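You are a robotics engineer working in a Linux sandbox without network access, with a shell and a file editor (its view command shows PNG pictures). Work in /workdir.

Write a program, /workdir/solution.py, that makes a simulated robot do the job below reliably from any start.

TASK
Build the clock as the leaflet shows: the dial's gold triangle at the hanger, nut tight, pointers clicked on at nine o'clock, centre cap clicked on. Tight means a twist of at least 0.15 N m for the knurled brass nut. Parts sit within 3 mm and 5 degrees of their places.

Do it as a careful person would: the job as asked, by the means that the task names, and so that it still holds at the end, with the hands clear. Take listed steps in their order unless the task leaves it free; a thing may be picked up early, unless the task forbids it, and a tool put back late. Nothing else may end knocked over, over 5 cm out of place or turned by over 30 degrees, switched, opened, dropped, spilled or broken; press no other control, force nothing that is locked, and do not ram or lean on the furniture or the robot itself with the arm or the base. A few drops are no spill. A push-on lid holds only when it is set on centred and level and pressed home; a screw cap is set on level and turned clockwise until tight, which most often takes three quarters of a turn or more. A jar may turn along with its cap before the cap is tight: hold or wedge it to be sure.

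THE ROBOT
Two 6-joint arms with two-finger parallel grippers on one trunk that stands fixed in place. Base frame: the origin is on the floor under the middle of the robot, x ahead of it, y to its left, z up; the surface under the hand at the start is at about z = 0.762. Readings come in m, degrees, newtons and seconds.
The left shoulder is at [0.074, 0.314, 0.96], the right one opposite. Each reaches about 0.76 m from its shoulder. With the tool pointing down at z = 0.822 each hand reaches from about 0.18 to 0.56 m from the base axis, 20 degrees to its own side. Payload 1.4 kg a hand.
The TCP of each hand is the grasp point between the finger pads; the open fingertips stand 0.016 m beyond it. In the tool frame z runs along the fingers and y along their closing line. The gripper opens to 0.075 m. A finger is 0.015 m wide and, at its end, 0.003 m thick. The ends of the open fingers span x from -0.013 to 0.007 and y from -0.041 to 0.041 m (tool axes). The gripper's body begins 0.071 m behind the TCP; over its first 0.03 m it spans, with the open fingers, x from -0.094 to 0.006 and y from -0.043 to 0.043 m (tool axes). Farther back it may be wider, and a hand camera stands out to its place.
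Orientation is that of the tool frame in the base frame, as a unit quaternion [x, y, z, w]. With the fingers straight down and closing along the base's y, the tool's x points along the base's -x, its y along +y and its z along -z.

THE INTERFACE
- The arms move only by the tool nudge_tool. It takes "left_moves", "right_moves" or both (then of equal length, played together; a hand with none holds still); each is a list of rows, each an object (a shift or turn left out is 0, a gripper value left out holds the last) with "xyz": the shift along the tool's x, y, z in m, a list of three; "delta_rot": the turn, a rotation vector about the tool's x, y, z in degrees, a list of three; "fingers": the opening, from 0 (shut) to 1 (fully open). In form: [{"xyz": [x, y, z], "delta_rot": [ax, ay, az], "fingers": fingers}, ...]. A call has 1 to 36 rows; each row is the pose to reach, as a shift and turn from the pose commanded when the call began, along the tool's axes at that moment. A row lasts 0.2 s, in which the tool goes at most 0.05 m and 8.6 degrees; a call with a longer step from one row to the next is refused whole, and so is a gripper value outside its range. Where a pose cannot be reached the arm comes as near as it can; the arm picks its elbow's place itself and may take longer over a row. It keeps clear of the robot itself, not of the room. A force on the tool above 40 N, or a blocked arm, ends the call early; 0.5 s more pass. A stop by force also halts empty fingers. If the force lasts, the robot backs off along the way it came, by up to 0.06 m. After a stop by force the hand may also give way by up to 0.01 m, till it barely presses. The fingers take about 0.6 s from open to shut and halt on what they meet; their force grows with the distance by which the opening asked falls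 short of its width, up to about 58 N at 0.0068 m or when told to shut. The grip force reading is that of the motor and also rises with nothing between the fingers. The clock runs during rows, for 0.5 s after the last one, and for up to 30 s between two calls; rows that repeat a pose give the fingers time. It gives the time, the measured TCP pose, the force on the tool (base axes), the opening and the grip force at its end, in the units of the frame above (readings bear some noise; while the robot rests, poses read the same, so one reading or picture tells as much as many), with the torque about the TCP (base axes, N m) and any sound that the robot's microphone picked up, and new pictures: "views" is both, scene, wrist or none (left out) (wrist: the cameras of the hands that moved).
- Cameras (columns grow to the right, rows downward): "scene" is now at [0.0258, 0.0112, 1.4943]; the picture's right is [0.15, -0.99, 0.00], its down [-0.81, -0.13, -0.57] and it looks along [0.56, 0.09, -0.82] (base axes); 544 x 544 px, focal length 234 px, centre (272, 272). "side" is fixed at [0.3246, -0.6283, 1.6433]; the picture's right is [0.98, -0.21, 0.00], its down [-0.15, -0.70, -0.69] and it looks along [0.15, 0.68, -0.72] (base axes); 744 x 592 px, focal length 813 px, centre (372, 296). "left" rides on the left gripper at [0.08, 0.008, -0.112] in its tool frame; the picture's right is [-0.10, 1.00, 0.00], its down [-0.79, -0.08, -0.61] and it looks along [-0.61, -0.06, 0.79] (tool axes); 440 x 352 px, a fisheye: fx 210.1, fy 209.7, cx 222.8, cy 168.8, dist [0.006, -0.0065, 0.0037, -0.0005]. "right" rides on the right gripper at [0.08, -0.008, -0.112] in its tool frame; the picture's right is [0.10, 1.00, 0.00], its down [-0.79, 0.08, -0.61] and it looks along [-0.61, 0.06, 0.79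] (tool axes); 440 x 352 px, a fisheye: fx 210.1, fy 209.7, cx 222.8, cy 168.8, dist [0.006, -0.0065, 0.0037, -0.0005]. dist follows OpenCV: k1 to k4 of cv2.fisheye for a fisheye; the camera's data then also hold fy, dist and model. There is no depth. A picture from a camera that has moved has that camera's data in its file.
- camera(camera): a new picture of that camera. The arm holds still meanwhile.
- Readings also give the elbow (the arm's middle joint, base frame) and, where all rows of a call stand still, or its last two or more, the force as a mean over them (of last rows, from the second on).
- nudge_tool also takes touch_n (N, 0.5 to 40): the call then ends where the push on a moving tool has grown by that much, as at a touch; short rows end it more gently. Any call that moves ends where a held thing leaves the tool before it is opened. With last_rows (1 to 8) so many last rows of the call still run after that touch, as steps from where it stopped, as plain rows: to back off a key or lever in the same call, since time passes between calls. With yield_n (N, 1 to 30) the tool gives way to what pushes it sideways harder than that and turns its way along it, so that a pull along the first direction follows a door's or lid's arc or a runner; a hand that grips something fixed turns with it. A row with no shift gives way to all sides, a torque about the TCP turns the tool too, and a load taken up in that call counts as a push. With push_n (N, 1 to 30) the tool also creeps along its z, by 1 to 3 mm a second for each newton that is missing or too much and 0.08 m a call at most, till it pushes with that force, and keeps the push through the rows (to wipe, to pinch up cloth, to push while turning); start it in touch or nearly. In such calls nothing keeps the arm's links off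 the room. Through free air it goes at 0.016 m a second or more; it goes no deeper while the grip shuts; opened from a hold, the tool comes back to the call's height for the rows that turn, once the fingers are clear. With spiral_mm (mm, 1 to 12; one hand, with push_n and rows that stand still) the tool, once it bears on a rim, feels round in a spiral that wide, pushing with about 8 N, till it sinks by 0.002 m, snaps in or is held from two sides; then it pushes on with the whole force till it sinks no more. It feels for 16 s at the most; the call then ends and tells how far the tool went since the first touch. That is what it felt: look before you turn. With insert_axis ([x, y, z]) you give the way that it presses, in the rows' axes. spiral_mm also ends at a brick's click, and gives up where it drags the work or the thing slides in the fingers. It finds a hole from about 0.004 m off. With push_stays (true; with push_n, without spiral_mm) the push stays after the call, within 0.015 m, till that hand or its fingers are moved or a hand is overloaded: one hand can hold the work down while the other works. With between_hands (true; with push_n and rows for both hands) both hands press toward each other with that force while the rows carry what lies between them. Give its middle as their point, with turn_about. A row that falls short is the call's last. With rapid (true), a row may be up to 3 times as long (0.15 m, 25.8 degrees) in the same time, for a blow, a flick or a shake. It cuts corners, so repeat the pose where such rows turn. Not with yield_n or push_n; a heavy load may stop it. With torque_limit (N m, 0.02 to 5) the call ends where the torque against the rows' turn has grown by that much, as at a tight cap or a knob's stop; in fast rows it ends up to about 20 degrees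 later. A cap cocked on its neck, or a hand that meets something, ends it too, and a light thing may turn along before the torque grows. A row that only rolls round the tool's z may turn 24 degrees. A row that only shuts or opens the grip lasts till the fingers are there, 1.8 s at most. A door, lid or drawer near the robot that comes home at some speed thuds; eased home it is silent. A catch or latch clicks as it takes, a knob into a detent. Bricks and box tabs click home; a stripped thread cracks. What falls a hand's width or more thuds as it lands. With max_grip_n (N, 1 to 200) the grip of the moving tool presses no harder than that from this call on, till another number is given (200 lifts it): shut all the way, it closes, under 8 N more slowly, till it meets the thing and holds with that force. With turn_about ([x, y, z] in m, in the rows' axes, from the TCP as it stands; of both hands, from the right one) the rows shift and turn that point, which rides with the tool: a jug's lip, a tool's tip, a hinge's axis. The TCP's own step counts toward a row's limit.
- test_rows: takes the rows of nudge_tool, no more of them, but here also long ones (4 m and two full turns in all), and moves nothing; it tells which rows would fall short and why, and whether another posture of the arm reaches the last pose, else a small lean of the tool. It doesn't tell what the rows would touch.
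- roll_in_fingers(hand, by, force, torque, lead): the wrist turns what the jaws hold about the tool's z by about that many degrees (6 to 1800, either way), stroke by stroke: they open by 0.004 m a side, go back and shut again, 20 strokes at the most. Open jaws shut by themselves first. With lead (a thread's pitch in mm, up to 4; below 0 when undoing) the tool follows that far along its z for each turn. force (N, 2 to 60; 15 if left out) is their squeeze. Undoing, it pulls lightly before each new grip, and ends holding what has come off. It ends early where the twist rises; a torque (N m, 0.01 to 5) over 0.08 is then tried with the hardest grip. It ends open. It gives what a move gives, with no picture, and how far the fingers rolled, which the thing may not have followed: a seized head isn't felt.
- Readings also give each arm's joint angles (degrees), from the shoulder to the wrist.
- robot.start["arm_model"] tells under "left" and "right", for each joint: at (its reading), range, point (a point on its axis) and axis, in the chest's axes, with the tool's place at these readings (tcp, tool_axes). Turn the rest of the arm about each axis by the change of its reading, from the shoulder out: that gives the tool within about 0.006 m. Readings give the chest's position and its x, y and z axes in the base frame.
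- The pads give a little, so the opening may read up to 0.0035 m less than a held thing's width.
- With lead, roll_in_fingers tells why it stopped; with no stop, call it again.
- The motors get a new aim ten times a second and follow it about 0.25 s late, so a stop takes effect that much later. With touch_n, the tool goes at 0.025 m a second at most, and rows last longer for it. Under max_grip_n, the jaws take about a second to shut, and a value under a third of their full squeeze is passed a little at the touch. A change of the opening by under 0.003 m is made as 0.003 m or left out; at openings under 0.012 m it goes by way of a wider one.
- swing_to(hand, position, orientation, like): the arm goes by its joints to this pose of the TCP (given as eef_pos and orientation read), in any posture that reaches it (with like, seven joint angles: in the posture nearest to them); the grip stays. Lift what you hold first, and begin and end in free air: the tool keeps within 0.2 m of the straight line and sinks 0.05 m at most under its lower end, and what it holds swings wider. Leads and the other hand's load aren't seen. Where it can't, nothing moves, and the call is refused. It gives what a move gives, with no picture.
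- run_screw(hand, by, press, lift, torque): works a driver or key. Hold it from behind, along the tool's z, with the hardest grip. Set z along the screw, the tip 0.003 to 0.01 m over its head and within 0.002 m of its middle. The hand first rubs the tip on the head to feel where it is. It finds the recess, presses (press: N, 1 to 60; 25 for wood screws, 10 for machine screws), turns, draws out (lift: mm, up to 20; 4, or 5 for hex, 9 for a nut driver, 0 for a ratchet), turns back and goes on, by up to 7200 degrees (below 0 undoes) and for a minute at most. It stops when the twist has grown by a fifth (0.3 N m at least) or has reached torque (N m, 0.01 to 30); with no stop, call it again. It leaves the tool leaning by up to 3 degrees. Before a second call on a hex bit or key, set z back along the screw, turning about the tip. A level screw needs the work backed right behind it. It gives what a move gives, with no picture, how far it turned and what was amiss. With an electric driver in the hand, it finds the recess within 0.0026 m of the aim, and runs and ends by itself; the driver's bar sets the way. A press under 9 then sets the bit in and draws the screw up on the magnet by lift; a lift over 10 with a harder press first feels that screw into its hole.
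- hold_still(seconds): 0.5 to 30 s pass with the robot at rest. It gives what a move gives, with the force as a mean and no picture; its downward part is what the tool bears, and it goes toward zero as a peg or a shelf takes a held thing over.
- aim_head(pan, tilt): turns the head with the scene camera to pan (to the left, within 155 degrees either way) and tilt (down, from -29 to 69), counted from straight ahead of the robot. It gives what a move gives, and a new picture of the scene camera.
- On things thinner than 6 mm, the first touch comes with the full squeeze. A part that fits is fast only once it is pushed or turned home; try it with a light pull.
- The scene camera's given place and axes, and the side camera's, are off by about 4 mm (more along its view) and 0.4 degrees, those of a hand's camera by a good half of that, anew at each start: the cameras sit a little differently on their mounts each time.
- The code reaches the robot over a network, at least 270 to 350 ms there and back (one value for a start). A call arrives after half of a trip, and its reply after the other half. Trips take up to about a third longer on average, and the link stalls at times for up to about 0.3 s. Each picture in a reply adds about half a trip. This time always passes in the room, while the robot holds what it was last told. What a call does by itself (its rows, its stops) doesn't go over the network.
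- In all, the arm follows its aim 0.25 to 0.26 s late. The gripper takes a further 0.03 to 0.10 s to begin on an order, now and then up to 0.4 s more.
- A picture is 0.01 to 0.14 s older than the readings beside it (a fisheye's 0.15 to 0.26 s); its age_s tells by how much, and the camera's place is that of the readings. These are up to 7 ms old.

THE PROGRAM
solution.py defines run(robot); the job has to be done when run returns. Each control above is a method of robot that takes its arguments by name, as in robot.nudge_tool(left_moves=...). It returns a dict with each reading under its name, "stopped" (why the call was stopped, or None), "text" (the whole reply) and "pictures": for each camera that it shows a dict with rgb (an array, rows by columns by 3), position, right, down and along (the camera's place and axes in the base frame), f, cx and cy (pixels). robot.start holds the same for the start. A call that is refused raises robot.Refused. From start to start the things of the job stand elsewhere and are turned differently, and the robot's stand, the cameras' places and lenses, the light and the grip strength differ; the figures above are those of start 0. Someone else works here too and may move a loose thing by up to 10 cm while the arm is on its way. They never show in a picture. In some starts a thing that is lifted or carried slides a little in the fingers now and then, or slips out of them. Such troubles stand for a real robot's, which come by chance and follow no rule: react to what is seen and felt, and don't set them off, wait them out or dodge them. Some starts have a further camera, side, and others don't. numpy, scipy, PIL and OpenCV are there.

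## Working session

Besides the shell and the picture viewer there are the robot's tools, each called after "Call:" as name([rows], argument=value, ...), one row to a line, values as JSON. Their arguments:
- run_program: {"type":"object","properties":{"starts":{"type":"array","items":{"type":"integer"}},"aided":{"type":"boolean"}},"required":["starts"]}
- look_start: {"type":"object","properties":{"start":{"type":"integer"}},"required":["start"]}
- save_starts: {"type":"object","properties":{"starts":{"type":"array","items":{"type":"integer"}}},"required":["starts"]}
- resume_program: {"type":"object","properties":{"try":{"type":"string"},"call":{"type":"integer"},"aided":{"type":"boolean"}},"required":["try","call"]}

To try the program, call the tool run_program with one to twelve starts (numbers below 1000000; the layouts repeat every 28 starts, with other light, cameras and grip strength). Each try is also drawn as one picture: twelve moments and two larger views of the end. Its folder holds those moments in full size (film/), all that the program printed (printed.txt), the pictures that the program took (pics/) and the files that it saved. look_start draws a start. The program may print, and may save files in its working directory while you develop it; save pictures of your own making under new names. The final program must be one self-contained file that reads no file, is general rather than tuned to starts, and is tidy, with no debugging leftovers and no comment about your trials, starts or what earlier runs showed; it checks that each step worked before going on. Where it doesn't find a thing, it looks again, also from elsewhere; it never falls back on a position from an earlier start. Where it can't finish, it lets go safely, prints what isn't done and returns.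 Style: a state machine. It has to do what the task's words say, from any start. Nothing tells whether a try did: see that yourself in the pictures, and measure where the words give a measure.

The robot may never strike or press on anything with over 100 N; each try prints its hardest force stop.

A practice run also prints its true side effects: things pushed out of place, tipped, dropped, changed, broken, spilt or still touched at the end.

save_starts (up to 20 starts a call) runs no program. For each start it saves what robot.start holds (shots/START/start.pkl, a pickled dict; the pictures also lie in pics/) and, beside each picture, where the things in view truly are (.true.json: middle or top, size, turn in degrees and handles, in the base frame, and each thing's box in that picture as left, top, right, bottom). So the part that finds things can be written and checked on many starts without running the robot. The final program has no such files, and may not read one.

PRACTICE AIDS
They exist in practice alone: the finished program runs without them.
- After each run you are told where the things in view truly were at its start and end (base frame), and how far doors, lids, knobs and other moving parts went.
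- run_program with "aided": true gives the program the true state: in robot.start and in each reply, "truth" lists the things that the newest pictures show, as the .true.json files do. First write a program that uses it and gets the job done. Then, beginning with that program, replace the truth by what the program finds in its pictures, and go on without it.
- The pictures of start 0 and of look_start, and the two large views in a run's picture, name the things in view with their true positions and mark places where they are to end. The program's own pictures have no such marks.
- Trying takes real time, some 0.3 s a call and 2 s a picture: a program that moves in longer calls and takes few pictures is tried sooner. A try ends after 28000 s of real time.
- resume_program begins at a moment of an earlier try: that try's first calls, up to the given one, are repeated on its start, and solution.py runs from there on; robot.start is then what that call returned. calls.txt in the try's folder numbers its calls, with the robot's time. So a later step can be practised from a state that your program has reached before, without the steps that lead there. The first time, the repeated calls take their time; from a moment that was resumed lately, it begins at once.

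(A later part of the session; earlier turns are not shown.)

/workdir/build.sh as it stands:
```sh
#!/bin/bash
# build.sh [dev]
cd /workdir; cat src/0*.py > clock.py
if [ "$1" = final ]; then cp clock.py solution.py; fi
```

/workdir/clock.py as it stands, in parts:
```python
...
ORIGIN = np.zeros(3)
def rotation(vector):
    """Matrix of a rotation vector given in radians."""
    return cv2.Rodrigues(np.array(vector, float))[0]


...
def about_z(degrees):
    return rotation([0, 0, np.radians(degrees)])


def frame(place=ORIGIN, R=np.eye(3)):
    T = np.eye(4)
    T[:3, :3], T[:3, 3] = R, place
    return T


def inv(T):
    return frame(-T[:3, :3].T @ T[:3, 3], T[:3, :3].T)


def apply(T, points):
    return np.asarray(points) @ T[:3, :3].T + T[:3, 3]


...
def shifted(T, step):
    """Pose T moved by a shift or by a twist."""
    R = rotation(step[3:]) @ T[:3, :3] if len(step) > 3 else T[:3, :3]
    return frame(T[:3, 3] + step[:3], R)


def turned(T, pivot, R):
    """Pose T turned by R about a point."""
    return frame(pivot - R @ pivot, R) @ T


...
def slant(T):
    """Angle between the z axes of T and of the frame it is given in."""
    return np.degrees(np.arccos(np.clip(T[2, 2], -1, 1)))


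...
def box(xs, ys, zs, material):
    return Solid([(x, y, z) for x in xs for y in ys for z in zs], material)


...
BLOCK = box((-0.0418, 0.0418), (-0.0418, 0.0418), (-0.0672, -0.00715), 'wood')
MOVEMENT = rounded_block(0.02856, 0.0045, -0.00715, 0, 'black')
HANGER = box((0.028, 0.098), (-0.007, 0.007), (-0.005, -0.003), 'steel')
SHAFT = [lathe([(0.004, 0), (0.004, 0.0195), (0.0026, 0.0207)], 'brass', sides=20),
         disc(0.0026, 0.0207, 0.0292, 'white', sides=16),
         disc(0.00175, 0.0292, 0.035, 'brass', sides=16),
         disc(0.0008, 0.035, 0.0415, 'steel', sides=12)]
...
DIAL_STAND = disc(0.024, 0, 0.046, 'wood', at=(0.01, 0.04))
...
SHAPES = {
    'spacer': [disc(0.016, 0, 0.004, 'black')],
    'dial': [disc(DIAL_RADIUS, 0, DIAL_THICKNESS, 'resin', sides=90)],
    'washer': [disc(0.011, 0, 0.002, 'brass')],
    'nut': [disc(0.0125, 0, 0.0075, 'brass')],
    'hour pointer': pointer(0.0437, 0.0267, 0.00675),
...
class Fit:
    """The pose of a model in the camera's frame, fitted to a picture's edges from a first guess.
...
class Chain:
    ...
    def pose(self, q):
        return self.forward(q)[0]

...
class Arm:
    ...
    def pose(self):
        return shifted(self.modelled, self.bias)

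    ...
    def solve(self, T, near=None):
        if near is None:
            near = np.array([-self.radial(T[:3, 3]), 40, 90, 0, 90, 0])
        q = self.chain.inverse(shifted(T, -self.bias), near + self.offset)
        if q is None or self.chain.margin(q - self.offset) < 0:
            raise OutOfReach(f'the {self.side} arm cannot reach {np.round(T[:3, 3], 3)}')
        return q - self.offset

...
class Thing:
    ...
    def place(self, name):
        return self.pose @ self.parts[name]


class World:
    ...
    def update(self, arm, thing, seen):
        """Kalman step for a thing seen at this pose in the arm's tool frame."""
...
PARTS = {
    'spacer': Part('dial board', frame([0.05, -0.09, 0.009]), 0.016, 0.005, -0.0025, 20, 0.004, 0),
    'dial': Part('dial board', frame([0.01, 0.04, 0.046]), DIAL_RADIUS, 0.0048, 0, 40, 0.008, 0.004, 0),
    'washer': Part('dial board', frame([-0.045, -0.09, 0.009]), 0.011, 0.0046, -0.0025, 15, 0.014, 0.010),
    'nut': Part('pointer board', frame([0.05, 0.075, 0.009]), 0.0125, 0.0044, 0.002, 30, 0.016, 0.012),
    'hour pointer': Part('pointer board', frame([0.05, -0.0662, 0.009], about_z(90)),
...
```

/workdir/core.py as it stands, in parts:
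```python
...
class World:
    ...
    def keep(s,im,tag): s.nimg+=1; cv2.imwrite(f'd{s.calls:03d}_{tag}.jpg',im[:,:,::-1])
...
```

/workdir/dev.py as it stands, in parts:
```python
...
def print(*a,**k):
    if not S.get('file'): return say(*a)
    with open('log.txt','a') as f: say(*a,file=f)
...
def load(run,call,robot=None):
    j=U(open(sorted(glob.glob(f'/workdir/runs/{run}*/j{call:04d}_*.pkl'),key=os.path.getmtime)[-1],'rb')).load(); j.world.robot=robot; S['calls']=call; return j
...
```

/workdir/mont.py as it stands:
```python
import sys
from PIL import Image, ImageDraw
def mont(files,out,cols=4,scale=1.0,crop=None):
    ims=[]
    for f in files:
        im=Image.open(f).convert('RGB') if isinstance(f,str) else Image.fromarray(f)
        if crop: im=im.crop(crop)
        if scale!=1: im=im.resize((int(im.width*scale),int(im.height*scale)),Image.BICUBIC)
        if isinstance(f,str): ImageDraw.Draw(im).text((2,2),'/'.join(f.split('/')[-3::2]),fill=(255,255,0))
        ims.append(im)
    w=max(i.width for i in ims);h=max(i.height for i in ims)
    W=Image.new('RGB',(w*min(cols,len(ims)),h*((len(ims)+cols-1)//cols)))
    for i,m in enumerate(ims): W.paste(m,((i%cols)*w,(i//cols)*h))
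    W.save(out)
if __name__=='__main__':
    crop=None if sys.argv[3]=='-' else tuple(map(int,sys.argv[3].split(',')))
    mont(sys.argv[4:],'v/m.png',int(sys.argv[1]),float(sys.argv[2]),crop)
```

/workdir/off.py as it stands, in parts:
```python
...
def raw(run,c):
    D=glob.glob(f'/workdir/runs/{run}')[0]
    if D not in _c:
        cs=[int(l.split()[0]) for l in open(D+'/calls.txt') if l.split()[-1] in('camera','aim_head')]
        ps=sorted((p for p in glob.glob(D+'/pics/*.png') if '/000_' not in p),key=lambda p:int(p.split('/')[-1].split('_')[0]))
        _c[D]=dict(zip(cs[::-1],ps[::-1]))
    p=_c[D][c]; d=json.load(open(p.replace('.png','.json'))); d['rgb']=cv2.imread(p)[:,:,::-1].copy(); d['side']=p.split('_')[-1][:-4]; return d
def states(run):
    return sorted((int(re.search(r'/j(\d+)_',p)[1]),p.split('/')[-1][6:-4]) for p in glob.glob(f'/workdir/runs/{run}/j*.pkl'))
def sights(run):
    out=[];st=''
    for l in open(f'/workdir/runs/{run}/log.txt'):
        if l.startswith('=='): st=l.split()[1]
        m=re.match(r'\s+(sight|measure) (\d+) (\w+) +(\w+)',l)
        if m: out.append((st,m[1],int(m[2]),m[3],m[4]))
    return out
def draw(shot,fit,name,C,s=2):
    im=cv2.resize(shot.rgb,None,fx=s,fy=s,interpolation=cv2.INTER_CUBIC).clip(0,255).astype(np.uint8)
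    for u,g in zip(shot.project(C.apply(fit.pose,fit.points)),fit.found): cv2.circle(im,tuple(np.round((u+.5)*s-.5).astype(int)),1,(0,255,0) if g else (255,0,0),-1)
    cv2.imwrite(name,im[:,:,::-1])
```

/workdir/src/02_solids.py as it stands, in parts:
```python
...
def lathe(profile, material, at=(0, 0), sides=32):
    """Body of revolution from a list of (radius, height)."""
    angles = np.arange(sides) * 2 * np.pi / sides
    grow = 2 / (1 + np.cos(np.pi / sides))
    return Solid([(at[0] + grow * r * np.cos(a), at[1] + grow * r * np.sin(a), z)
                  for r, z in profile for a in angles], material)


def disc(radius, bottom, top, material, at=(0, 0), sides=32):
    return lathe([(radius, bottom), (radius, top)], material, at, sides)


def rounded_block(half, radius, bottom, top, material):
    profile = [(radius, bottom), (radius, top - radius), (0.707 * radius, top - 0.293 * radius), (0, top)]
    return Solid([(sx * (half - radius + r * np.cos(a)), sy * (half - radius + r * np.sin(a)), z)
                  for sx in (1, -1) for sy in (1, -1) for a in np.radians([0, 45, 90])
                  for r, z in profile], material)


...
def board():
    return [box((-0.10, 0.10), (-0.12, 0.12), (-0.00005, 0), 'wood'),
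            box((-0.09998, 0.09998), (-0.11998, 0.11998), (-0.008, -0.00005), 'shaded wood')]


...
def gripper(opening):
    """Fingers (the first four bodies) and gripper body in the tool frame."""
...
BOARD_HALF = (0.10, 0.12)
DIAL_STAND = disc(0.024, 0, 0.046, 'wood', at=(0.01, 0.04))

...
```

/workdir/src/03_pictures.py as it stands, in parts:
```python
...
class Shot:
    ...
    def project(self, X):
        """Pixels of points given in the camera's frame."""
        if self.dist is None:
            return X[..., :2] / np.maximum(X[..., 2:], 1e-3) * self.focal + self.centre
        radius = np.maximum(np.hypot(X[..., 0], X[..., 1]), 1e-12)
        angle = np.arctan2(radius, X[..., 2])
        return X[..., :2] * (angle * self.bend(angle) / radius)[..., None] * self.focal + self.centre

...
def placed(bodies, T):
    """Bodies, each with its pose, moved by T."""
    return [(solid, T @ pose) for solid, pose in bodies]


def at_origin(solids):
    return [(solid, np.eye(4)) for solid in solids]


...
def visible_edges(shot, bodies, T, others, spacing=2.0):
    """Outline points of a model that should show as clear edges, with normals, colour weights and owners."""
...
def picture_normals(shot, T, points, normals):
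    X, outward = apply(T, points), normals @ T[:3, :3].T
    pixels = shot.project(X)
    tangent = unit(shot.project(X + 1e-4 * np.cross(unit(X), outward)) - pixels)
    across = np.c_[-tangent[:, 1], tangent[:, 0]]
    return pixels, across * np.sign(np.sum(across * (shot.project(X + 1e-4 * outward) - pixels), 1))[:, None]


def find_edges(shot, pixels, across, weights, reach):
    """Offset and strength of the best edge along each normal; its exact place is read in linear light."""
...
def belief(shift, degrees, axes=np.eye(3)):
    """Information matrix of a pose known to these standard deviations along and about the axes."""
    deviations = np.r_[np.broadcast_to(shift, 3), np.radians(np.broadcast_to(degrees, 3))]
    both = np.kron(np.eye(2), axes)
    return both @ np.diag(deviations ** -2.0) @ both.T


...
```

View /workdir/v/m.png

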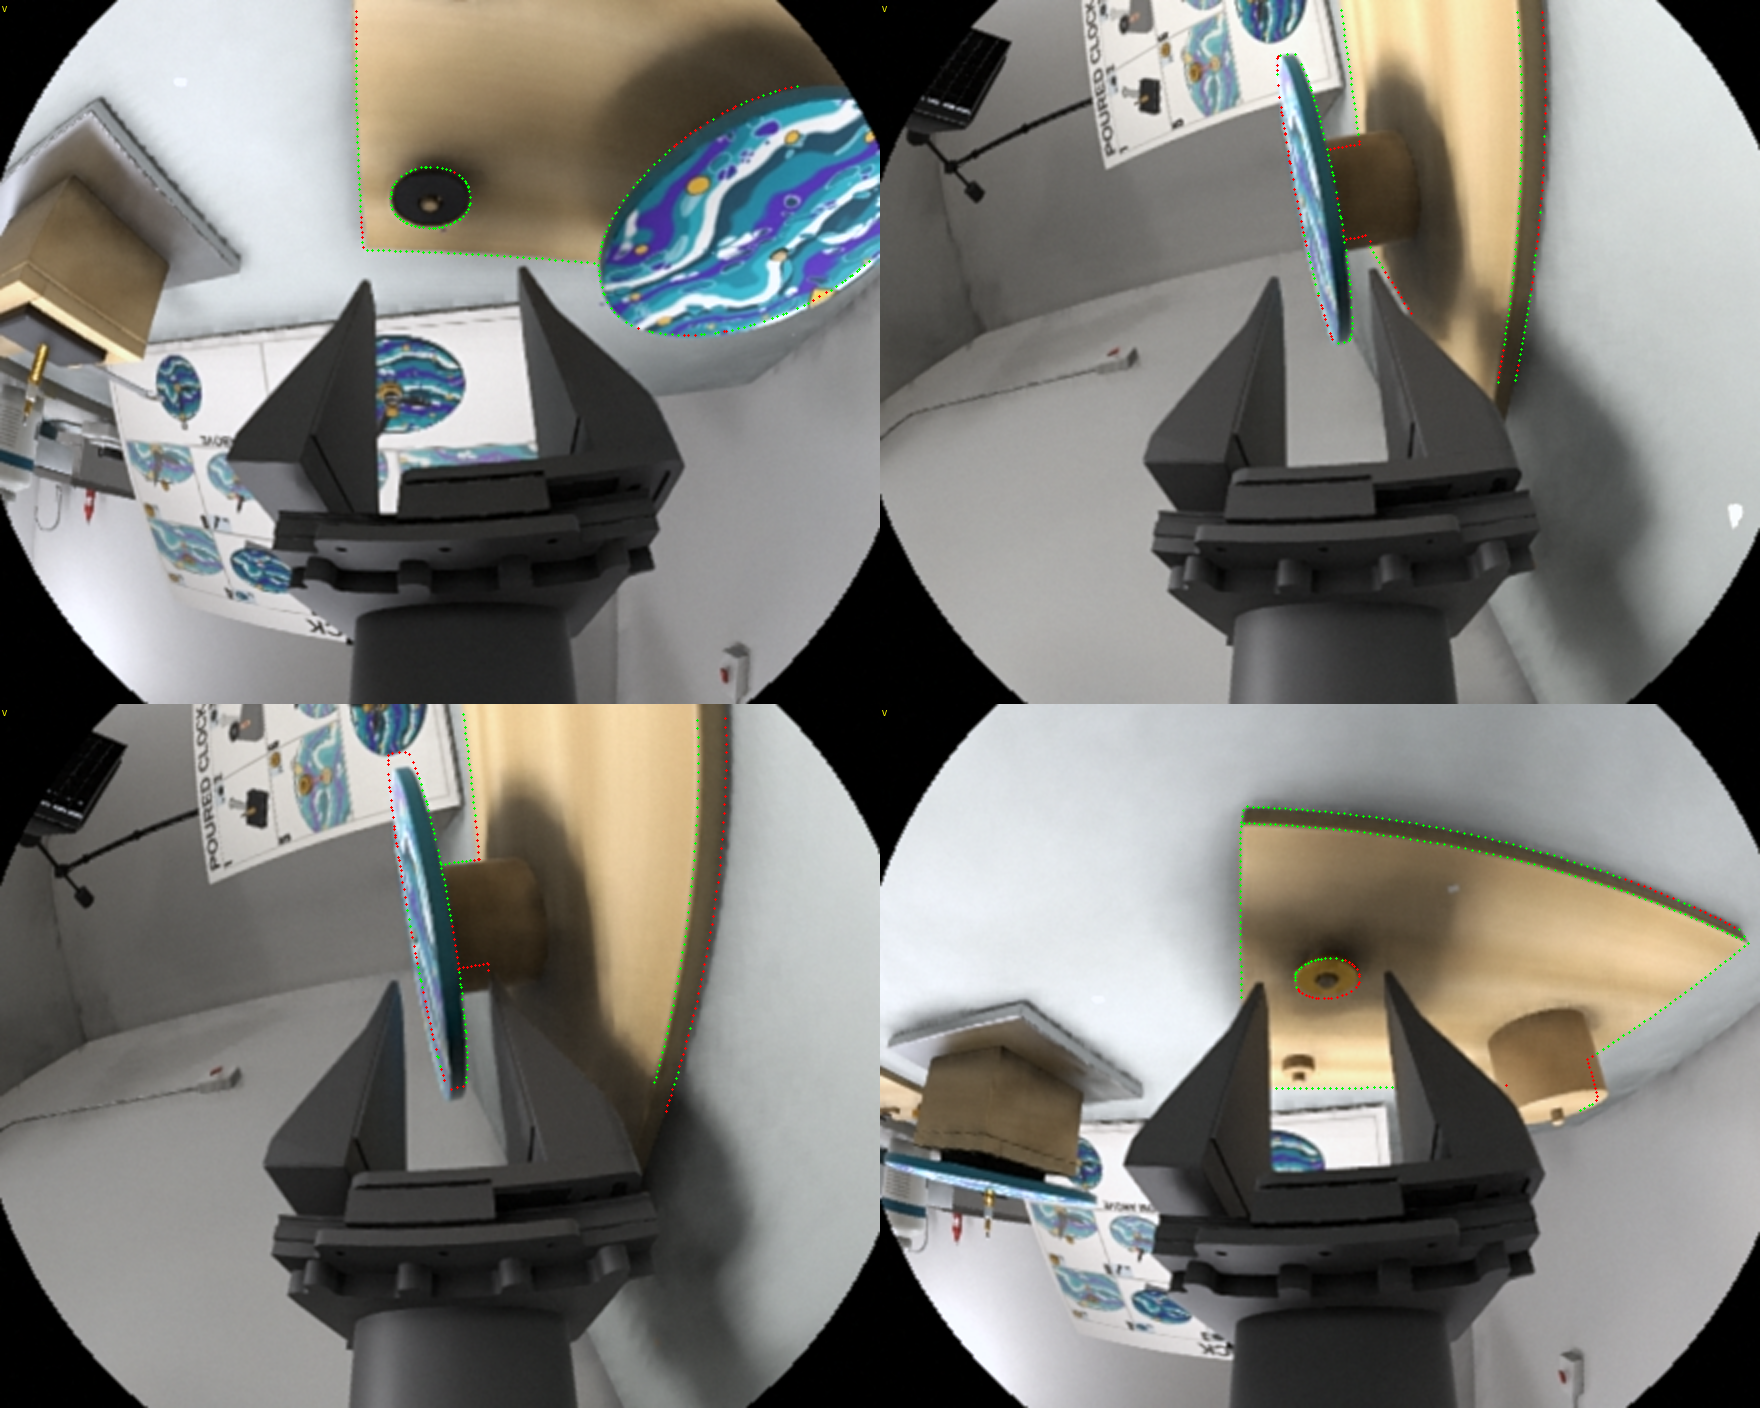

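```bash
cd /workdir && cat > bun.py <<'E'
"""bundle fit of model parameters: build(params)->bodies; views = list of dict(shot, pose, others, pick, dots)"""
from dev import *
def corr(v,bodies,reach):
    sh,T=v['shot'],v['pose']; pts,nr,w,own=visible_edges(sh,bodies,T,v['others'](T))
    px,ac=picture_normals(sh,T,pts,nr); o,s=find_edges(sh,px,ac,w,reach); return pts,nr,own,px,ac,o,np.clip((s-1.5)/4,0,1)
def support(body,eye,pts,nr):
    # displacement of the silhouette along the normal = support function
    s,P=body; V=apply(P,np.vstack([s.starts,s.ends])); return (nr@V.T).max(1)-np.sum(nr*pts,1)
def bundle(views,build,p,prior,reaches=(6,6,4,4,3,3,2,2,2)):
    names=list(p); p=dict(p); p0=dict(p)
    for reach in reaches:
        A=np.diag([prior.get(n,.01)**-2. for n in names]); b=np.array([(p0[n]-p[n])*prior.get(n,.01)**-2. for n in names]); keep=[]; shares=[]
        for v in views:
            B=build(p,v); pts,nr,own,px,ac,o,tr=corr(v,B,reach); sh,T=v['shot'],v['pose']; X=apply(T,pts)
            sl=np.stack([np.sum((sh.project(X+1e-5*e)-px)*ac,1) for e in np.eye(3)],1)/1e-5; J=np.c_[sl,np.cross(X,sl)]
            g=np.sum(sl*(nr@T[:3,:3].T),1); K=np.zeros((len(pts),len(names)))
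            for k,n in enumerate(names):
                B2=build({**p,n:p[n]+1e-4},v)
                for i in set(own):
                    m=own==i; K[m,k]=g[m]*(support(B2[i],None,pts[m],nr[m])-support(B[i],None,pts[m],nr[m]))/1e-4
            w=tr/(1+(o/max(reach/2.5,.7))**2)**2*.3; H=np.linalg.inv(J.T@(J*w[:,None])+belief(.01,3)); C_=J.T@(K*w[:,None]); gj=J.T@(w*o)
            A+=K.T@(K*w[:,None])-C_.T@H@C_; b+=K.T@(w*o)-C_.T@H@gj; keep.append((H,C_,gj)); v['share']=((abs(o)<1)&(tr>.3)).mean(); shares.append(v['share'])
        d=np.linalg.solve(A,b)
        for n,x in zip(names,d): p[n]+=x
        for v,(H,C_,gj) in zip(views,keep): s=H@(gj-C_@d); v['pose']=shifted(turned(v['pose'],ORIGIN,rotation(s[3:])),s[:3])
        print(reach,'%.3f'%np.mean(shares),' '.join('%s %.1f'%(n,p[n]*1e3) for n in names),flush=True)
    print('sd',' '.join('%s %.2f'%(n,x*1e3) for n,x in zip(names,np.sqrt(np.diag(np.linalg.inv(A)))))); return p
E
cat > t24.py <<'E'
import off,t23,bun,sys
from dev import *
which=sys.argv[1]; name={'dial':'dial board','point':'pointer board'}[which]
views=[]
for s in (0,1,2,3,8,11,14,22):
    run=f'030_start{s}'; s0=pickle.load(open(f'shots/{s}/start.pkl','rb')); st=off.states(run)
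    for k,(state,kind,c,x,y) in enumerate(q for q in off.sights(run) if q[1]=='sight' and q[4]==which):
        if 'washer' not in state and (k+s)%2: continue
        d=off.raw(run,c); j=load(run,next((k for k,_ in st if k>=c),st[-1][0])); jb=load(run,[k for k,_ in st if k<c][-1]); a,E=t23.eye(j,d,s0); T=j.world.things[name].pose; parts=jb.world.things[name].parts
        key=[k for k in PARTS if k.startswith(state.split('_')[-1])][0]; op=.032 if key=='dial' else 2*PARTS[key].radius+.02
        oth=placed(at_origin(gripper(round(op,4))),inv(a.camera))+placed(at_origin([BLOCK,MOVEMENT]),inv(E)@j.world.hanger.pose)
        if 'dial' in jb.clock.parts: oth+=placed(at_origin(SHAPES['dial']),inv(E)@j.clock.place('dial'))
        b=[(so,parts[n]) for n in parts for so in SHAPES[n]]+at_origin(board()); sh,f=t23.fit(C,d,b,T,E,oth)
        views.append(dict(shot=sh,pose=f.pose,others=lambda T,o=oth:o,parts=parts,id=(s,c)))
from functools import lru_cache
@lru_cache(None)
def slab(x0,x1,y0,y1,th): return [box((x0,x1),(y0,y1),(-.00005,0),'wood'),box((x0+2e-5,x1-2e-5),(y0+2e-5,y1-2e-5),(-th,-.00005),'shaded wood')]
stand=lru_cache(None)(lambda r:disc(r,0,.046,'wood',at=(.01,.04)))
dial=lru_cache(None)(lambda r:disc(r,0,.006,'resin',sides=90))
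def build(p,v):
    B=[]
    for n,P in v['parts'].items():
        k=n[:2]; P=shifted(P,np.array([p.get(k+'x',0),p.get(k+'y',0),p.get(k+'z',0)])); B+=[(s,P) for s in (SHAPES[n] if n!='dial' else [dial(p['R'])])]
    return B+at_origin(slab(*[p[k] for k in('x0','x1','y0','y1','th')])+([stand(p['r'])] if 'r' in p else []))
p=dict(x0=-.1,x1=.1,y0=-.12,y1=.12,th=.008)
if which=='dial': p.update(r=.028,R=.075,diz=0,spx=0,spy=0,spz=0,wax=0,way=0,waz=0)
else: p.update({k+a:0 for k in('nu','ho','mi','ca') for a in 'xyz'})
print(len(views)); bun.bundle(views,build,p,{k:(.0005 if k[:2] in('sp','wa','di','nu','ho','mi','ca','R') else .01) for k in p}); print([(*v['id'],round(v['share'],2)) for v in views if v['share']<.75])
E
export OMP_NUM_THREADS=1; (timeout 550 python3 t24.py dial > v/o1.txt 2>&1 &  timeout 550 python3 t24.py point > v/o2.txt 2>&1; wait); cat v/o1.txt v/o2.txt | sed 's/np.float64//g'
```

```text
46
6 0.772 x0 -100.7 x1 100.5 y0 -120.6 y1 121.0 th 8.9 r 29.7 R 75.0 diz 0.1 spx -0.3 spy -0.4 spz -0.6 wax -0.5 way -0.8 waz -0.7
6 0.824 x0 -100.8 x1 100.7 y0 -120.8 y1 121.2 th 9.1 r 30.1 R 74.9 diz -0.0 spx -0.4 spy -0.5 spz -0.5 wax -0.6 way -1.0 waz -0.8
4 0.844 x0 -100.7 x1 100.9 y0 -120.7 y1 121.3 th 9.2 r 30.2 R 74.9 diz 0.1 spx -0.3 spy -0.4 spz -0.4 wax -0.5 way -0.9 waz -0.7
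4 0.847 x0 -100.6 x1 101.0 y0 -120.7 y1 121.3 th 9.2 r 30.2 R 74.9 diz 0.1 spx -0.3 spy -0.4 spz -0.4 wax -0.5 way -0.9 waz -0.7
3 0.854 x0 -100.5 x1 101.1 y0 -120.6 y1 121.2 th 9.2 r 30.2 R 74.9 diz 0.2 spx -0.2 spy -0.4 spz -0.4 wax -0.4 way -0.9 waz -0.6
3 0.853 x0 -100.4 x1 101.2 y0 -120.6 y1 121.1 th 9.2 r 30.2 R 74.9 diz 0.1 spx -0.1 spy -0.4 spz -0.4 wax -0.4 way -0.8 waz -0.6
2 0.859 x0 -100.3 x1 101.3 y0 -120.4 y1 121.1 th 9.2 r 30.1 R 74.9 diz 0.2 spx -0.1 spy -0.3 spz -0.4 wax -0.3 way -0.7 waz -0.5
2 0.854 x0 -100.2 x1 101.3 y0 -120.4 y1 121.1 th 9.2 r 30.0 R 74.9 diz 0.2 spx -0.0 spy -0.3 spz -0.4 wax -0.3 way -0.7 waz -0.5
2 0.853 x0 -100.2 x1 101.3 y0 -120.4 y1 121.1 th 9.2 r 29.9 R 74.9 diz 0.2 spx -0.0 spy -0.3 spz -0.4 wax -0.3 way -0.6 waz -0.5
sd x0 0.34 x1 0.47 y0 0.32 y1 0.44 th 0.09 r 0.23 R 0.20 diz 0.25 spx 0.33 spy 0.28 spz 0.28 wax 0.29 way 0.28 waz 0.28
[(0, 93, (0.57)), (2, 101, (0.72)), (3, 89, (0.71)), (3, 93, (0.57)), (8, 81, (0.64)), (11, 90, (0.66)), (11, 94, (0.68)), (14, 101, (0.61)), (22, 93, (0.59))]
22
6 0.965 x0 -99.8 x1 99.7 y0 -119.4 y1 119.3 th 8.5 nux -0.0 nuy -0.2 nuz -0.2 hox -0.2 hoy 0.3 hoz -0.2 mix 0.0 miy 0.0 miz -0.1 cax 0.2 cay -0.1 caz -0.2
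6 0.968 x0 -99.7 x1 99.7 y0 -119.4 y1 119.2 th 8.5 nux -0.0 nuy -0.2 nuz -0.2 hox -0.2 hoy 0.3 hoz -0.2 mix 0.0 miy 0.0 miz -0.1 cax 0.2 cay -0.1 caz -0.3
4 0.973 x0 -99.8 x1 99.7 y0 -119.4 y1 119.2 th 8.5 nux -0.0 nuy -0.2 nuz -0.2 hox -0.2 hoy 0.3 hoz -0.2 mix 0.0 miy 0.0 miz -0.1 cax 0.2 cay -0.1 caz -0.2
4 0.973 x0 -99.8 x1 99.7 y0 -119.4 y1 119.2 th 8.5 nux -0.0 nuy -0.2 nuz -0.2 hox -0.2 hoy 0.3 hoz -0.2 mix 0.0 miy 0.0 miz -0.1 cax 0.2 cay -0.1 caz -0.2
3 0.976 x0 -99.8 x1 99.7 y0 -119.4 y1 119.3 th 8.5 nux -0.0 nuy -0.2 nuz -0.2 hox -0.2 hoy 0.3 hoz -0.2 mix 0.0 miy 0.0 miz -0.1 cax 0.2 cay -0.1 caz -0.2
3 0.976 x0 -99.8 x1 99.7 y0 -119.4 y1 119.3 th 8.5 nux -0.0 nuy -0.2 nuz -0.2 hox -0.2 hoy 0.3 hoz -0.2 mix 0.0 miy 0.0 miz -0.1 cax 0.2 cay -0.1 caz -0.2
2 0.976 x0 -99.8 x1 99.7 y0 -119.4 y1 119.3 th 8.5 nux -0.0 nuy -0.2 nuz -0.2 hox -0.1 hoy 0.3 hoz -0.2 mix 0.0 miy 0.0 miz -0.1 cax 0.1 cay -0.1 caz -0.1
2 0.976 x0 -99.8 x1 99.7 y0 -119.4 y1 119.3 th 8.5 nux -0.0 nuy -0.2 nuz -0.2 hox -0.1 hoy 0.3 hoz -0.2 mix 0.0 miy 0.0 miz -0.1 cax 0.1 cay -0.1 caz -0.1
2 0.976 x0 -99.8 x1 99.7 y0 -119.4 y1 119.3 th 8.5 nux -0.0 nuy -0.2 nuz -0.2 hox -0.1 hoy 0.3 hoz -0.2 mix 0.0 miy 0.0 miz -0.1 cax 0.1 cay -0.1 caz -0.1
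sd x0 0.41 x1 0.52 y0 0.46 y1 0.45 th 0.15 nux 0.38 nuy 0.33 nuz 0.29 hox 0.34 hoy 0.35 hoz 0.21 mix 0.33 miy 0.32 miz 0.19 cax 0.32 cay 0.35 caz 0.25
[]
```

```bash
cd /workdir && sed -i "s/DIAL_STAND = disc(0.024/DIAL_STAND = disc(0.03/; s/(-0.008, -0.00005), 'shaded wood'/(-0.0088, -0.00005), 'shaded wood'/" src/02_solids.py && ./build.sh && cat > t25.py <<'E'
import off,t23,sys,clock030 as O
from dev import *
# observer: holder picture, then dial on the spacer
for s in (0,2,8,11,14):
    run=f'030_start{s}'; s0=pickle.load(open(f'shots/{s}/start.pkl','rb')); st=off.states(run); SG=off.sights(run)
    c1=[c for a,k,c,x,y in SG if a=='watch_dial'][-1]; c2=[c for a,k,c,x,y in SG if a=='thread_dial_dial' and k=='measure'][-1]
    j=load(run,c1); j2=load(run,c2); a=j.world.right; E=a.pose@a.camera; o=f'{s}'
    for M in(O,C):
        oth=M.placed(M.at_origin(M.gripper(.075)),inv(a.camera)); b=M.at_origin([M.BLOCK,M.MOVEMENT,M.HANGER]+M.SHAFT+M.SHAPES['spacer'])
        sh,f=t23.fit(M,off.raw(run,c1),b,j.clock.pose,E,oth,start=inv(E)@j.clock.pose)
        if M is C: off.draw(sh,f,f'v/h_{s}.png',C)
        for dots in (M.DIAL_DOTS,None):
            sh,g=t23.fit(M,off.raw(run,c2),M.at_origin(M.SHAPES['dial']),None,E,oth+M.placed(b,f.pose),dots=dots,start=inv(E)@j2.clock.place('dial'))
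            X=inv(f.pose)@g.pose; o+=f' | {f.share:.2f} {g.share:.2f} {X[:3,3]*1e3} sl {slant(X):.1f}'
            if M is C and dots is not None: off.draw(sh,g,f'v/hd_{s}.png',C)
    print(o)
# dial as landmark: change of the camera's distance
for s in (0,2,14):
    run=f'030_start{s}'; s0=pickle.load(open(f'shots/{s}/start.pkl','rb')); st=off.states(run); SG=off.sights(run)
    for state in('thread_washer','thread_nut','thread_hour','thread_minute','thread_cap'):
        cs=[c for a,k,c,x,y in SG if a==state and k=='sight']
        if not cs: continue
        c=cs[-1]; j=load(run,[k for k,_ in st if k<c][-1]); d=off.raw(run,c); a,E=t23.eye(j,d,s0); R=[]
        for M in(O,C):
            oth=M.placed(M.at_origin(M.gripper(round(a.opening,4)))+[(so,a.load) for so in M.SHAPES[a.part]],inv(a.camera))
            b=[(so,P) for n,P in sorted(j.clock.parts.items(),key=lambda x:x[0]!='dial') for so in M.SHAPES[n]]+M.at_origin(M.SHAFT)
            for dots in (j.clock.dots(),None):
                sh,f=t23.fit(M,d,b,j.clock.pose,E,oth,dots=dots); R.append((f.share,apply(inv(f.pose)@inv(a.camera),a.load[:3,3])*1e3))
                if M is C and dots is not None: off.draw(sh,f,f'v/l_{s}_{state[7:]}.png',C)
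        print(s,state,*['%.2f %s'%(x,p-R[0][1]) for x,p in R])
E
timeout 550 python3 t25.py
```

```text
0 | 0.92 0.81 [ 1.4 -5.3  2.9] sl 0.2 | 0.92 0.74 [ 1.  -4.5  0.6] sl 2.8 | 0.88 0.87 [ 2.2 -4.4  2.4] sl 0.8 | 0.88 0.75 [ 1.6 -3.6  0.1] sl 2.9
2 | 0.95 0.74 [-2.2 -6.8  0.1] sl 1.0 | 0.95 0.50 [-4.2 -7.4  3.9] sl 7.3 | 0.92 0.77 [-1.4 -6.4 -0.3] sl 1.2 | 0.92 0.66 [-2.3 -6.6 -0.6] sl 2.7
8 | 0.92 0.73 [-0.9 -6.5  1.6] sl 0.8 | 0.92 0.71 [-1.7 -7.1  0.6] sl 3.7 | 0.88 0.79 [ 0.1 -5.5  0.8] sl 0.6 | 0.88 0.68 [-0.8 -5.9 -0.2] sl 3.4
11 | 0.91 0.71 [-1.1 -3.4  1.4] sl 0.9 | 0.91 0.74 [-2.1 -3.8  1.3] sl 3.0 | 0.90 0.76 [ 0.2 -2.5  0.4] sl 0.8 | 0.90 0.71 [-1.3 -3.3  0.9] sl 2.5
14 | 0.95 0.78 [-1.7 -5.2  1. ] sl 0.7 | 0.95 0.70 [-2.1 -4.3 -1. ] sl 3.0 | 0.85 0.78 [-0.9 -4.6  0.6] sl 0.9 | 0.85 0.71 [-1.3 -3.6 -2. ] sl 3.3
0 thread_washer 0.73 [0. 0. 0.] 0.74 [-0.4  0.1 -0.8] 0.71 [ 0.2 -0.  -0.3] 0.72 [ 0.6 -0.  -0.9]
0 thread_nut 0.76 [0. 0. 0.] 0.75 [ 0.3  0.1 -0.2] 0.81 [ 0.3  0.3 -0.3] 0.79 [ 0.6  0.5 -0.6]
0 thread_hour 0.83 [0. 0. 0.] 0.81 [ 0.2  0.1 -0.1] 0.85 [ 0.3  0.3 -0.3] 0.82 [ 0.5  0.5 -0.4]
2 thread_washer 0.73 [0. 0. 0.] 0.77 [-0.1  0.3 -0.7] 0.72 [ 0.3 -0.1 -0.4] 0.77 [ 0.3  0.2 -1.2]
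2 thread_nut 0.79 [0. 0. 0.] 0.79 [ 0.1 -0.2 -0.4] 0.78 [ 0.2  0.1 -0.3] 0.76 [ 0.7  0.1 -1.1]
2 thread_hour 0.83 [0. 0. 0.] 0.79 [ 0.3  0.1 -0.4] 0.78 [ 0.2  0.2 -0.2] 0.65 [-1.7  0.1 -0.2]
2 thread_minute 0.80 [0. 0. 0.] 0.79 [ 0.1  0.1 -0.3] 0.81 [ 0.3  0.2 -0.3] 0.79 [ 0.7  0.4 -0.7]
2 thread_cap 0.70 [0. 0. 0.] 0.71 [-0.1 -0.3 -0.7] 0.70 [ 0.3  0.2 -0.3] 0.71 [ 0.6  0.1 -1. ]
14 thread_washer 0.77 [0. 0. 0.] 0.78 [-0.5  0.1 -0.6] 0.77 [ 0.2 -0.1 -0.4] 0.74 [-0.  -0.2 -1. ]
14 thread_nut 0.75 [0. 0. 0.] 0.72 [ 0.5  0.1 -0.4] 0.79 [ 0.2  0.1 -0.2] 0.76 [ 0.8  0.2 -0.8]
14 thread_hour 0.79 [0. 0. 0.] 0.77 [ 0.4  0.1 -0.5] 0.78 [ 0.2  0.2 -0.2] 0.76 [ 0.6  0.3 -0.8]
14 thread_minute 0.88 [0. 0. 0.] 0.87 [ 0.4  0.1 -0.3] 0.90 [ 0.3  0.2 -0.3] 0.87 [ 0.6  0.4 -0.7]
14 thread_cap 0.88 [0. 0. 0.] 0.86 [ 0.2  0.  -0.3] 0.89 [ 0.1  0.2 -0.1] 0.84 [ 0.4  0.5 -0.6]
```

```bash
cd /workdir && python3 - <<'E'
import off,numpy as np
for s in (2,14):
    run=f'030_start{s}'; SG=off.sights(run)
    cs=sorted({c for a,k,c,x,y in SG if a in('watch_dial','thread_dial_dial')})
    for c in cs[:5]+cs[-2:]:
        d=off.raw(run,c); print(s,c,d['side'],np.array(d['position'])*1e3,d['along'])
E
python3 mont.py 2 1 - v/h_2.png v/hd_2.png
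```

```text
2 113 right [ 371.4 -103.3  978. ] [0.778, 0.5851, -0.2289]
2 114 right [ 371.4 -103.2  978.1] [0.778, 0.5853, -0.2285]
2 116 right [ 371.7 -102.7  978. ] [0.7779, 0.5862, -0.2266]
2 118 right [ 372.4 -101.9  978.1] [0.7781, 0.5874, -0.2225]
2 120 right [ 372.4 -101.7  978.1] [0.778, 0.5879, -0.222]
2 120 right [ 372.4 -101.7  978.1] [0.778, 0.5879, -0.222]
2 159 right [373.5 -98.6 977.7] [0.7764, 0.5923, -0.2155]
14 113 right [382.  -67.2 976.8] [0.748, 0.6243, -0.2256]
14 114 right [382.  -67.1 976.8] [0.7479, 0.6244, -0.2254]
14 116 right [382.3 -66.6 976.6] [0.7478, 0.6253, -0.2235]
14 118 right [382.5 -66.3 976.6] [0.7477, 0.6257, -0.2225]
14 120 right [382.6 -66.1 976.7] [0.7476, 0.626, -0.2219]
14 120 right [382.6 -66.1 976.7] [0.7476, 0.626, -0.2219]
14 163 right [384.3 -63.5 976.6] [0.7459, 0.6303, -0.2153]
```

View /workdir/v/m.png

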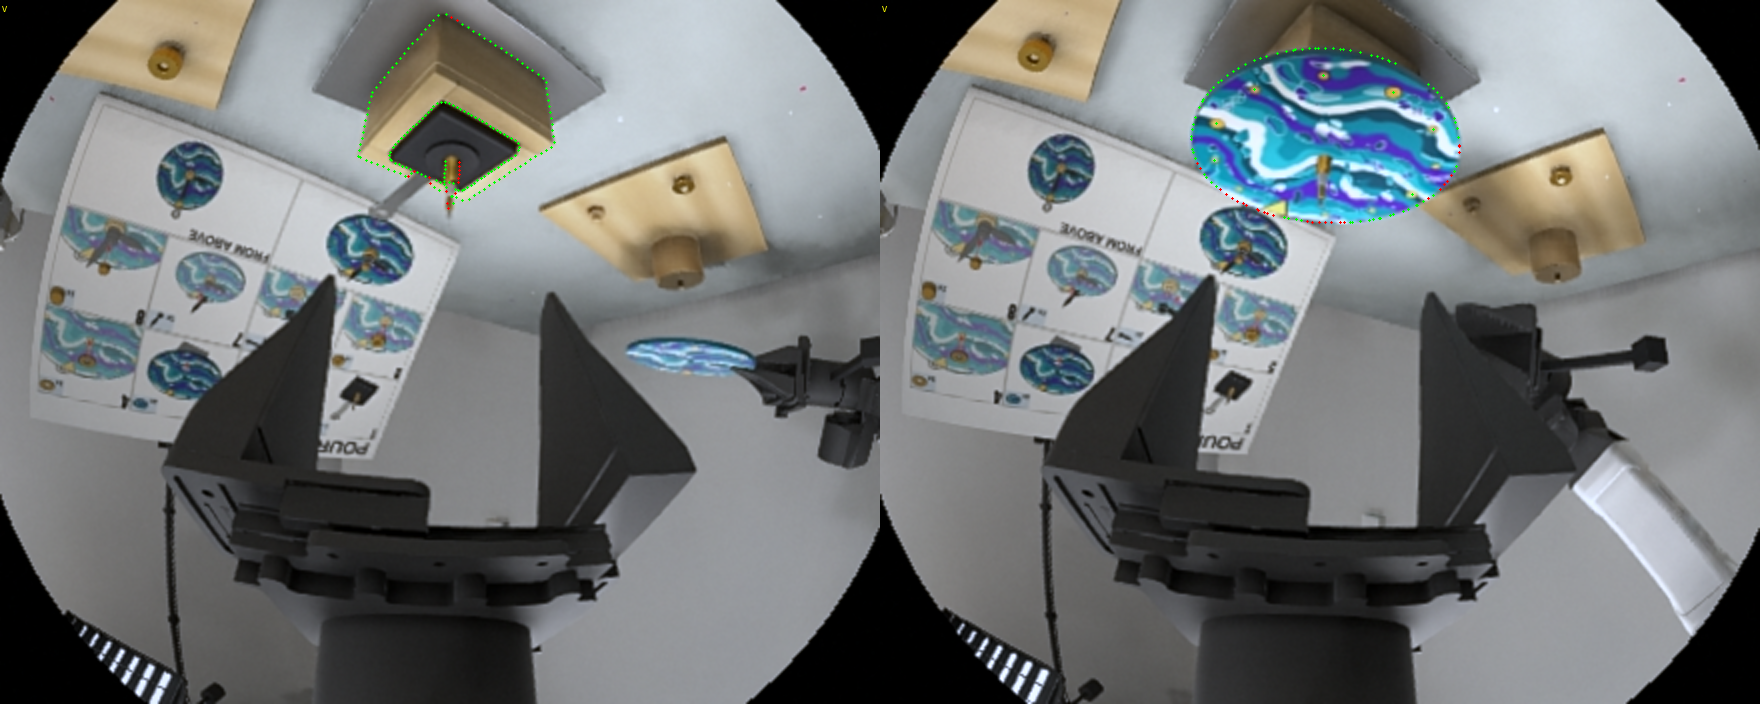

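```bash
cd /workdir
python3 - <<'E'
import json,glob,numpy as np
f=glob.glob('/workdir/shots/14/pics/*.true.json'); print(f)
d=json.load(open(f[0])); print(type(d), str(d)[:200])
seen=set()
for p in f:
    d=json.load(open(p)); L=d if isinstance(d,list) else [v for v in d.values() if isinstance(v,list)][0]
    for t in L:
        if t['name'] not in seen and any(k in t['name'] for k in('dial','washer','spacer','nut','holder','movement','pointer','cap')): seen.add(t['name']); print({k:v for k,v in t.items() if 'box' not in k})
print(np.load('/workdir/v/layout.npy')[:4])
E
```

```text
['/workdir/shots/14/pics/000_side.true.json', '/workdir/shots/14/pics/000_scene.true.json', '/workdir/shots/14/pics/000_right.true.json', '/workdir/shots/14/pics/000_left.true.json']
<class 'dict'> {'time_s': 0.0, 'things': [{'name': 'black rubber spacer', 'centre': [0.554, 0.262, 0.759], 'size': [0.032, 0.032, 0.004], 'yaw': -106.0, 'tilt': 0, 'foot_top_z': [0.757, 0.761], 'box': [453, 207, 471
{'name': 'black rubber spacer', 'centre': [0.554, 0.262, 0.759], 'size': [0.032, 0.032, 0.004], 'yaw': -106.0, 'tilt': 0, 'foot_top_z': [0.757, 0.761]}
{'name': 'poured clock dial', 'centre': [0.551, 0.398, 0.797], 'size': [0.15, 0.15, 0.006], 'yaw': -36.0, 'tilt': 0, 'foot_top_z': [0.794, 0.8]}
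{'name': 'brass washer', 'centre': [0.463, 0.288, 0.758], 'size': [0.021, 0.022, 0.002], 'yaw': -106.0, 'tilt': 0, 'foot_top_z': [0.757, 0.759]}
{'name': 'knurled brass nut', 'centre': [0.587, -0.158, 0.761], 'size': [0.025, 0.025, 0.008], 'yaw': -87.0, 'tilt': 0, 'foot_top_z': [0.757, 0.765]}
{'name': 'short hour pointer', 'centre': [0.593, -0.281, 0.76], 'size': [0.052, 0.016, 0.007], 'yaw': -87.0, 'tilt': 0, 'foot_top_z': [0.757, 0.764]}
{'name': 'long minute pointer', 'centre': [0.504, -0.268, 0.76], 'size': [0.016, 0.071, 0.007], 'yaw': -87.0, 'tilt': 0, 'foot_top_z': [0.757, 0.764]}
{'name': 'brass centre cap', 'centre': [0.492, -0.163, 0.762], 'size': [0.013, 0.013, 0.01], 'yaw': -87.0, 'tilt': 0, 'foot_top_z': [0.757, 0.767]}
{'name': 'gold bottle cap', 'centre': [0.293, -0.611, 0.778], 'size': [0.026, 0.026, 0.015], 'yaw': 2.0, 'tilt': 90, 'foot_top_z': [0.765, 0.791]}
{'name': 'berry bottle cap', 'centre': [0.194, -0.615, 0.778], 'size': [0.026, 0.026, 0.015], 'yaw': 6.0, 'tilt': 90, 'foot_top_z': [0.765, 0.791]}
{'name': 'copper jar cap', 'centre': [0.14, -0.614, 0.787], 'size': [0.042, 0.042, 0.015], 'yaw': 2.0, 'tilt': 90, 'foot_top_z': [0.766, 0.808]}
[[ 0.00000000e+00  1.60000000e-01  5.28258184e-01  2.64422710e-01
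  -1.40000000e+01  5.30412996e-01 -2.82209337e-01 -2.00000000e+00
   5.60000000e+01]
 [ 1.00000000e+00 -4.00000000e-02  5.32527092e-01  3.05940859e-01
  -1.30000000e+01  5.48726946e-01 -2.56072389e-01  5.00000000e+00
   5.70000000e+01]
 [ 2.00000000e+00  1.00000000e-02  5.28681467e-01  2.98733394e-01
  -6.00000000e+00  5.48698685e-01 -2.63115957e-01 -1.00000000e+00
   6.40000000e+01]
 [ 3.00000000e+00  6.00000000e-02  5.22012176e-01  2.85082781e-01
  -8.00000000e+00  5.41993720e-01 -2.58514013e-01  3.00000000e+00
   6.20000000e+01]]
```

```bash
cd /workdir && cat > t26.py <<'E'
import off,t23,bun,sys
from dev import *
from functools import lru_cache
LAY=np.load('v/layout.npy'); views=[]
for s in (0,1,2,3,8,11,14,22):
    run=f'030_start{s}'; s0=pickle.load(open(f'shots/{s}/start.pkl','rb')); st=off.states(run); L=LAY[s]; SG=off.sights(run)
    DB=frame([L[2]-.53,L[3],.748-.818],about_z(L[4])); PB=frame([L[5]-.53,L[6],.748-.818],about_z(L[7]))
    cs=[(a,c) for a,k,c,x,y in SG if k=='sight' and a in('thread_spacer','watch_dial','release_spacer','fetch_spacer')]
    for state,c in [q for q in cs if q[0]=='thread_spacer'][::2]+[q for q in cs if q[0]=='watch_dial'][-1:]+[q for q in cs if q[0]=='release_spacer']+[q for q in cs if q[0]=='fetch_spacer'][1::2]:
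        d=off.raw(run,c); j=load(run,next((k for k,_ in st if k>=c),st[-1][0])); jb=load(run,[k for k,_ in st if k<c][-1]); a,E=t23.eye(j,d,s0)
        held=state=='thread_spacer'; op=.075 if state=='watch_dial' else .031 if held else .046 if 'rel' in state else .052
        oth=placed(at_origin(gripper(op))+([(SHAPES['spacer'][0],jb.world.left.load)] if held else []),inv(a.camera))
        fixed=[]
        for n,B in(('dial board',DB),('pointer board',PB)):
            b=jb.world.things[n]; fixed+=placed([(so,P) for k,P in b.parts.items() for so in SHAPES[k]]+at_origin(board()+([DIAL_STAND] if n[0]=='d' else [])),B)
        T=j.world.hanger.pose if state!='fetch_spacer' else j.world.things['dial board'].pose@inv(DB)
        sh,f=t23.fit(C,d,fixed+at_origin([BLOCK,MOVEMENT]+SHAFT),T,E,oth)
        views.append(dict(shot=sh,pose=f.pose,others=lambda T,o=oth:o,fixed=fixed,id=(s,c)))
@lru_cache(None)
def holder(bh,bt,bb,mh,mt,mr,gh,z1,z2,z3,z4,r1,r2,r3,r4):
    return [box((-bh,bh),(-bh,bh),(bb,bt),'wood'),rounded_block(mh,mr,bt-.004,mt,'black'),box((-gh,gh),(-gh,gh),(bt-.001,bt+.00005),'black'),HANGER,
      lathe([(r1,0),(r1,z1-.0012),(r2,z1)],'brass',sides=20),disc(r2,z1,z2,'white',sides=16),disc(r3,z2,z3,'brass',sides=16),disc(r4,z3,z4,'steel',sides=12)]
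p=dict(bh=.0418,bt=-.007,bb=-.067,mh=.028,mt=0,mr=.004,gh=.029,z1=.0207,z2=.0292,z3=.035,z4=.0415,r1=.004,r2=.0026,r3=.00175,r4=.001)
K=list(p); p.update(hx=0,hy=0)
def build(p,v): return v['fixed']+placed(at_origin(holder(*[p[k] for k in K])),frame([p['hx'],p['hy'],0]))
print(len(views)); p=bun.bundle(views,build,p,{k:.002 for k in p},reaches=(4,3,3,2,2,2)); print([(*v['id'],round(float(v['share']),2)) for v in views if v['share']<.75])
for i in (0,1,2,5):
    v=views[i+12]; f=Fit(v['shot'],build(p,v),v['pose'],v['others'](0),belief(.001,.2),reaches=(2,)); off.draw(v['shot'],f,f'v/k{i}.png',C)
E
timeout 570 python3 t26.py; python3 mont.py 2 1 - v/k0.png v/k1.png v/k2.png v/k5.png
```

```text
47
4 0.832 bh 42.1 bt -7.4 bb -67.0 mh 28.2 mt -0.4 mr 3.5 gh 28.7 z1 21.0 z2 29.0 z3 35.1 z4 41.3 r1 3.8 r2 2.8 r3 2.3 r4 0.7 hx 0.2 hy 0.4
3 0.851 bh 42.2 bt -7.5 bb -67.0 mh 28.2 mt -0.5 mr 3.4 gh 28.7 z1 21.0 z2 29.0 z3 35.0 z4 41.6 r1 3.8 r2 2.9 r3 2.4 r4 -0.3 hx 0.2 hy 0.5
3 0.853 bh 42.2 bt -7.6 bb -67.1 mh 28.3 mt -0.6 mr 3.5 gh 28.7 z1 21.0 z2 29.0 z3 34.8 z4 41.5 r1 3.8 r2 2.9 r3 2.5 r4 1.0 hx 0.3 hy 0.5
2 0.865 bh 42.2 bt -7.6 bb -67.3 mh 28.3 mt -0.5 mr 3.5 gh 28.7 z1 21.1 z2 29.1 z3 35.1 z4 41.4 r1 3.8 r2 3.0 r3 2.5 r4 1.0 hx 0.3 hy 0.5
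2 0.862 bh 42.2 bt -7.6 bb -67.4 mh 28.3 mt -0.5 mr 3.5 gh 28.7 z1 21.1 z2 29.1 z3 35.1 z4 41.4 r1 3.8 r2 3.0 r3 2.5 r4 0.9 hx 0.3 hy 0.5
2 0.861 bh 42.2 bt -7.6 bb -67.5 mh 28.3 mt -0.5 mr 3.5 gh 28.7 z1 21.1 z2 29.1 z3 35.1 z4 41.4 r1 3.8 r2 3.0 r3 2.5 r4 0.9 hx 0.3 hy 0.5
sd bh 0.07 bt 0.16 bb 0.36 mh 0.29 mt 0.22 mr 0.64 gh 0.12 z1 0.26 z2 0.29 z3 0.50 z4 1.93 r1 0.08 r2 0.15 r3 0.12 r4 0.66 hx 0.15 hy 0.13
[(0, 13, 0.72), (0, 17, 0.74), (1, 13, 0.73), (1, 17, 0.66), (3, 13, 0.73), (3, 17, 0.71), (8, 15, 0.74), (8, 19, 0.73), (11, 14, 0.73), (11, 18, 0.75)]
```

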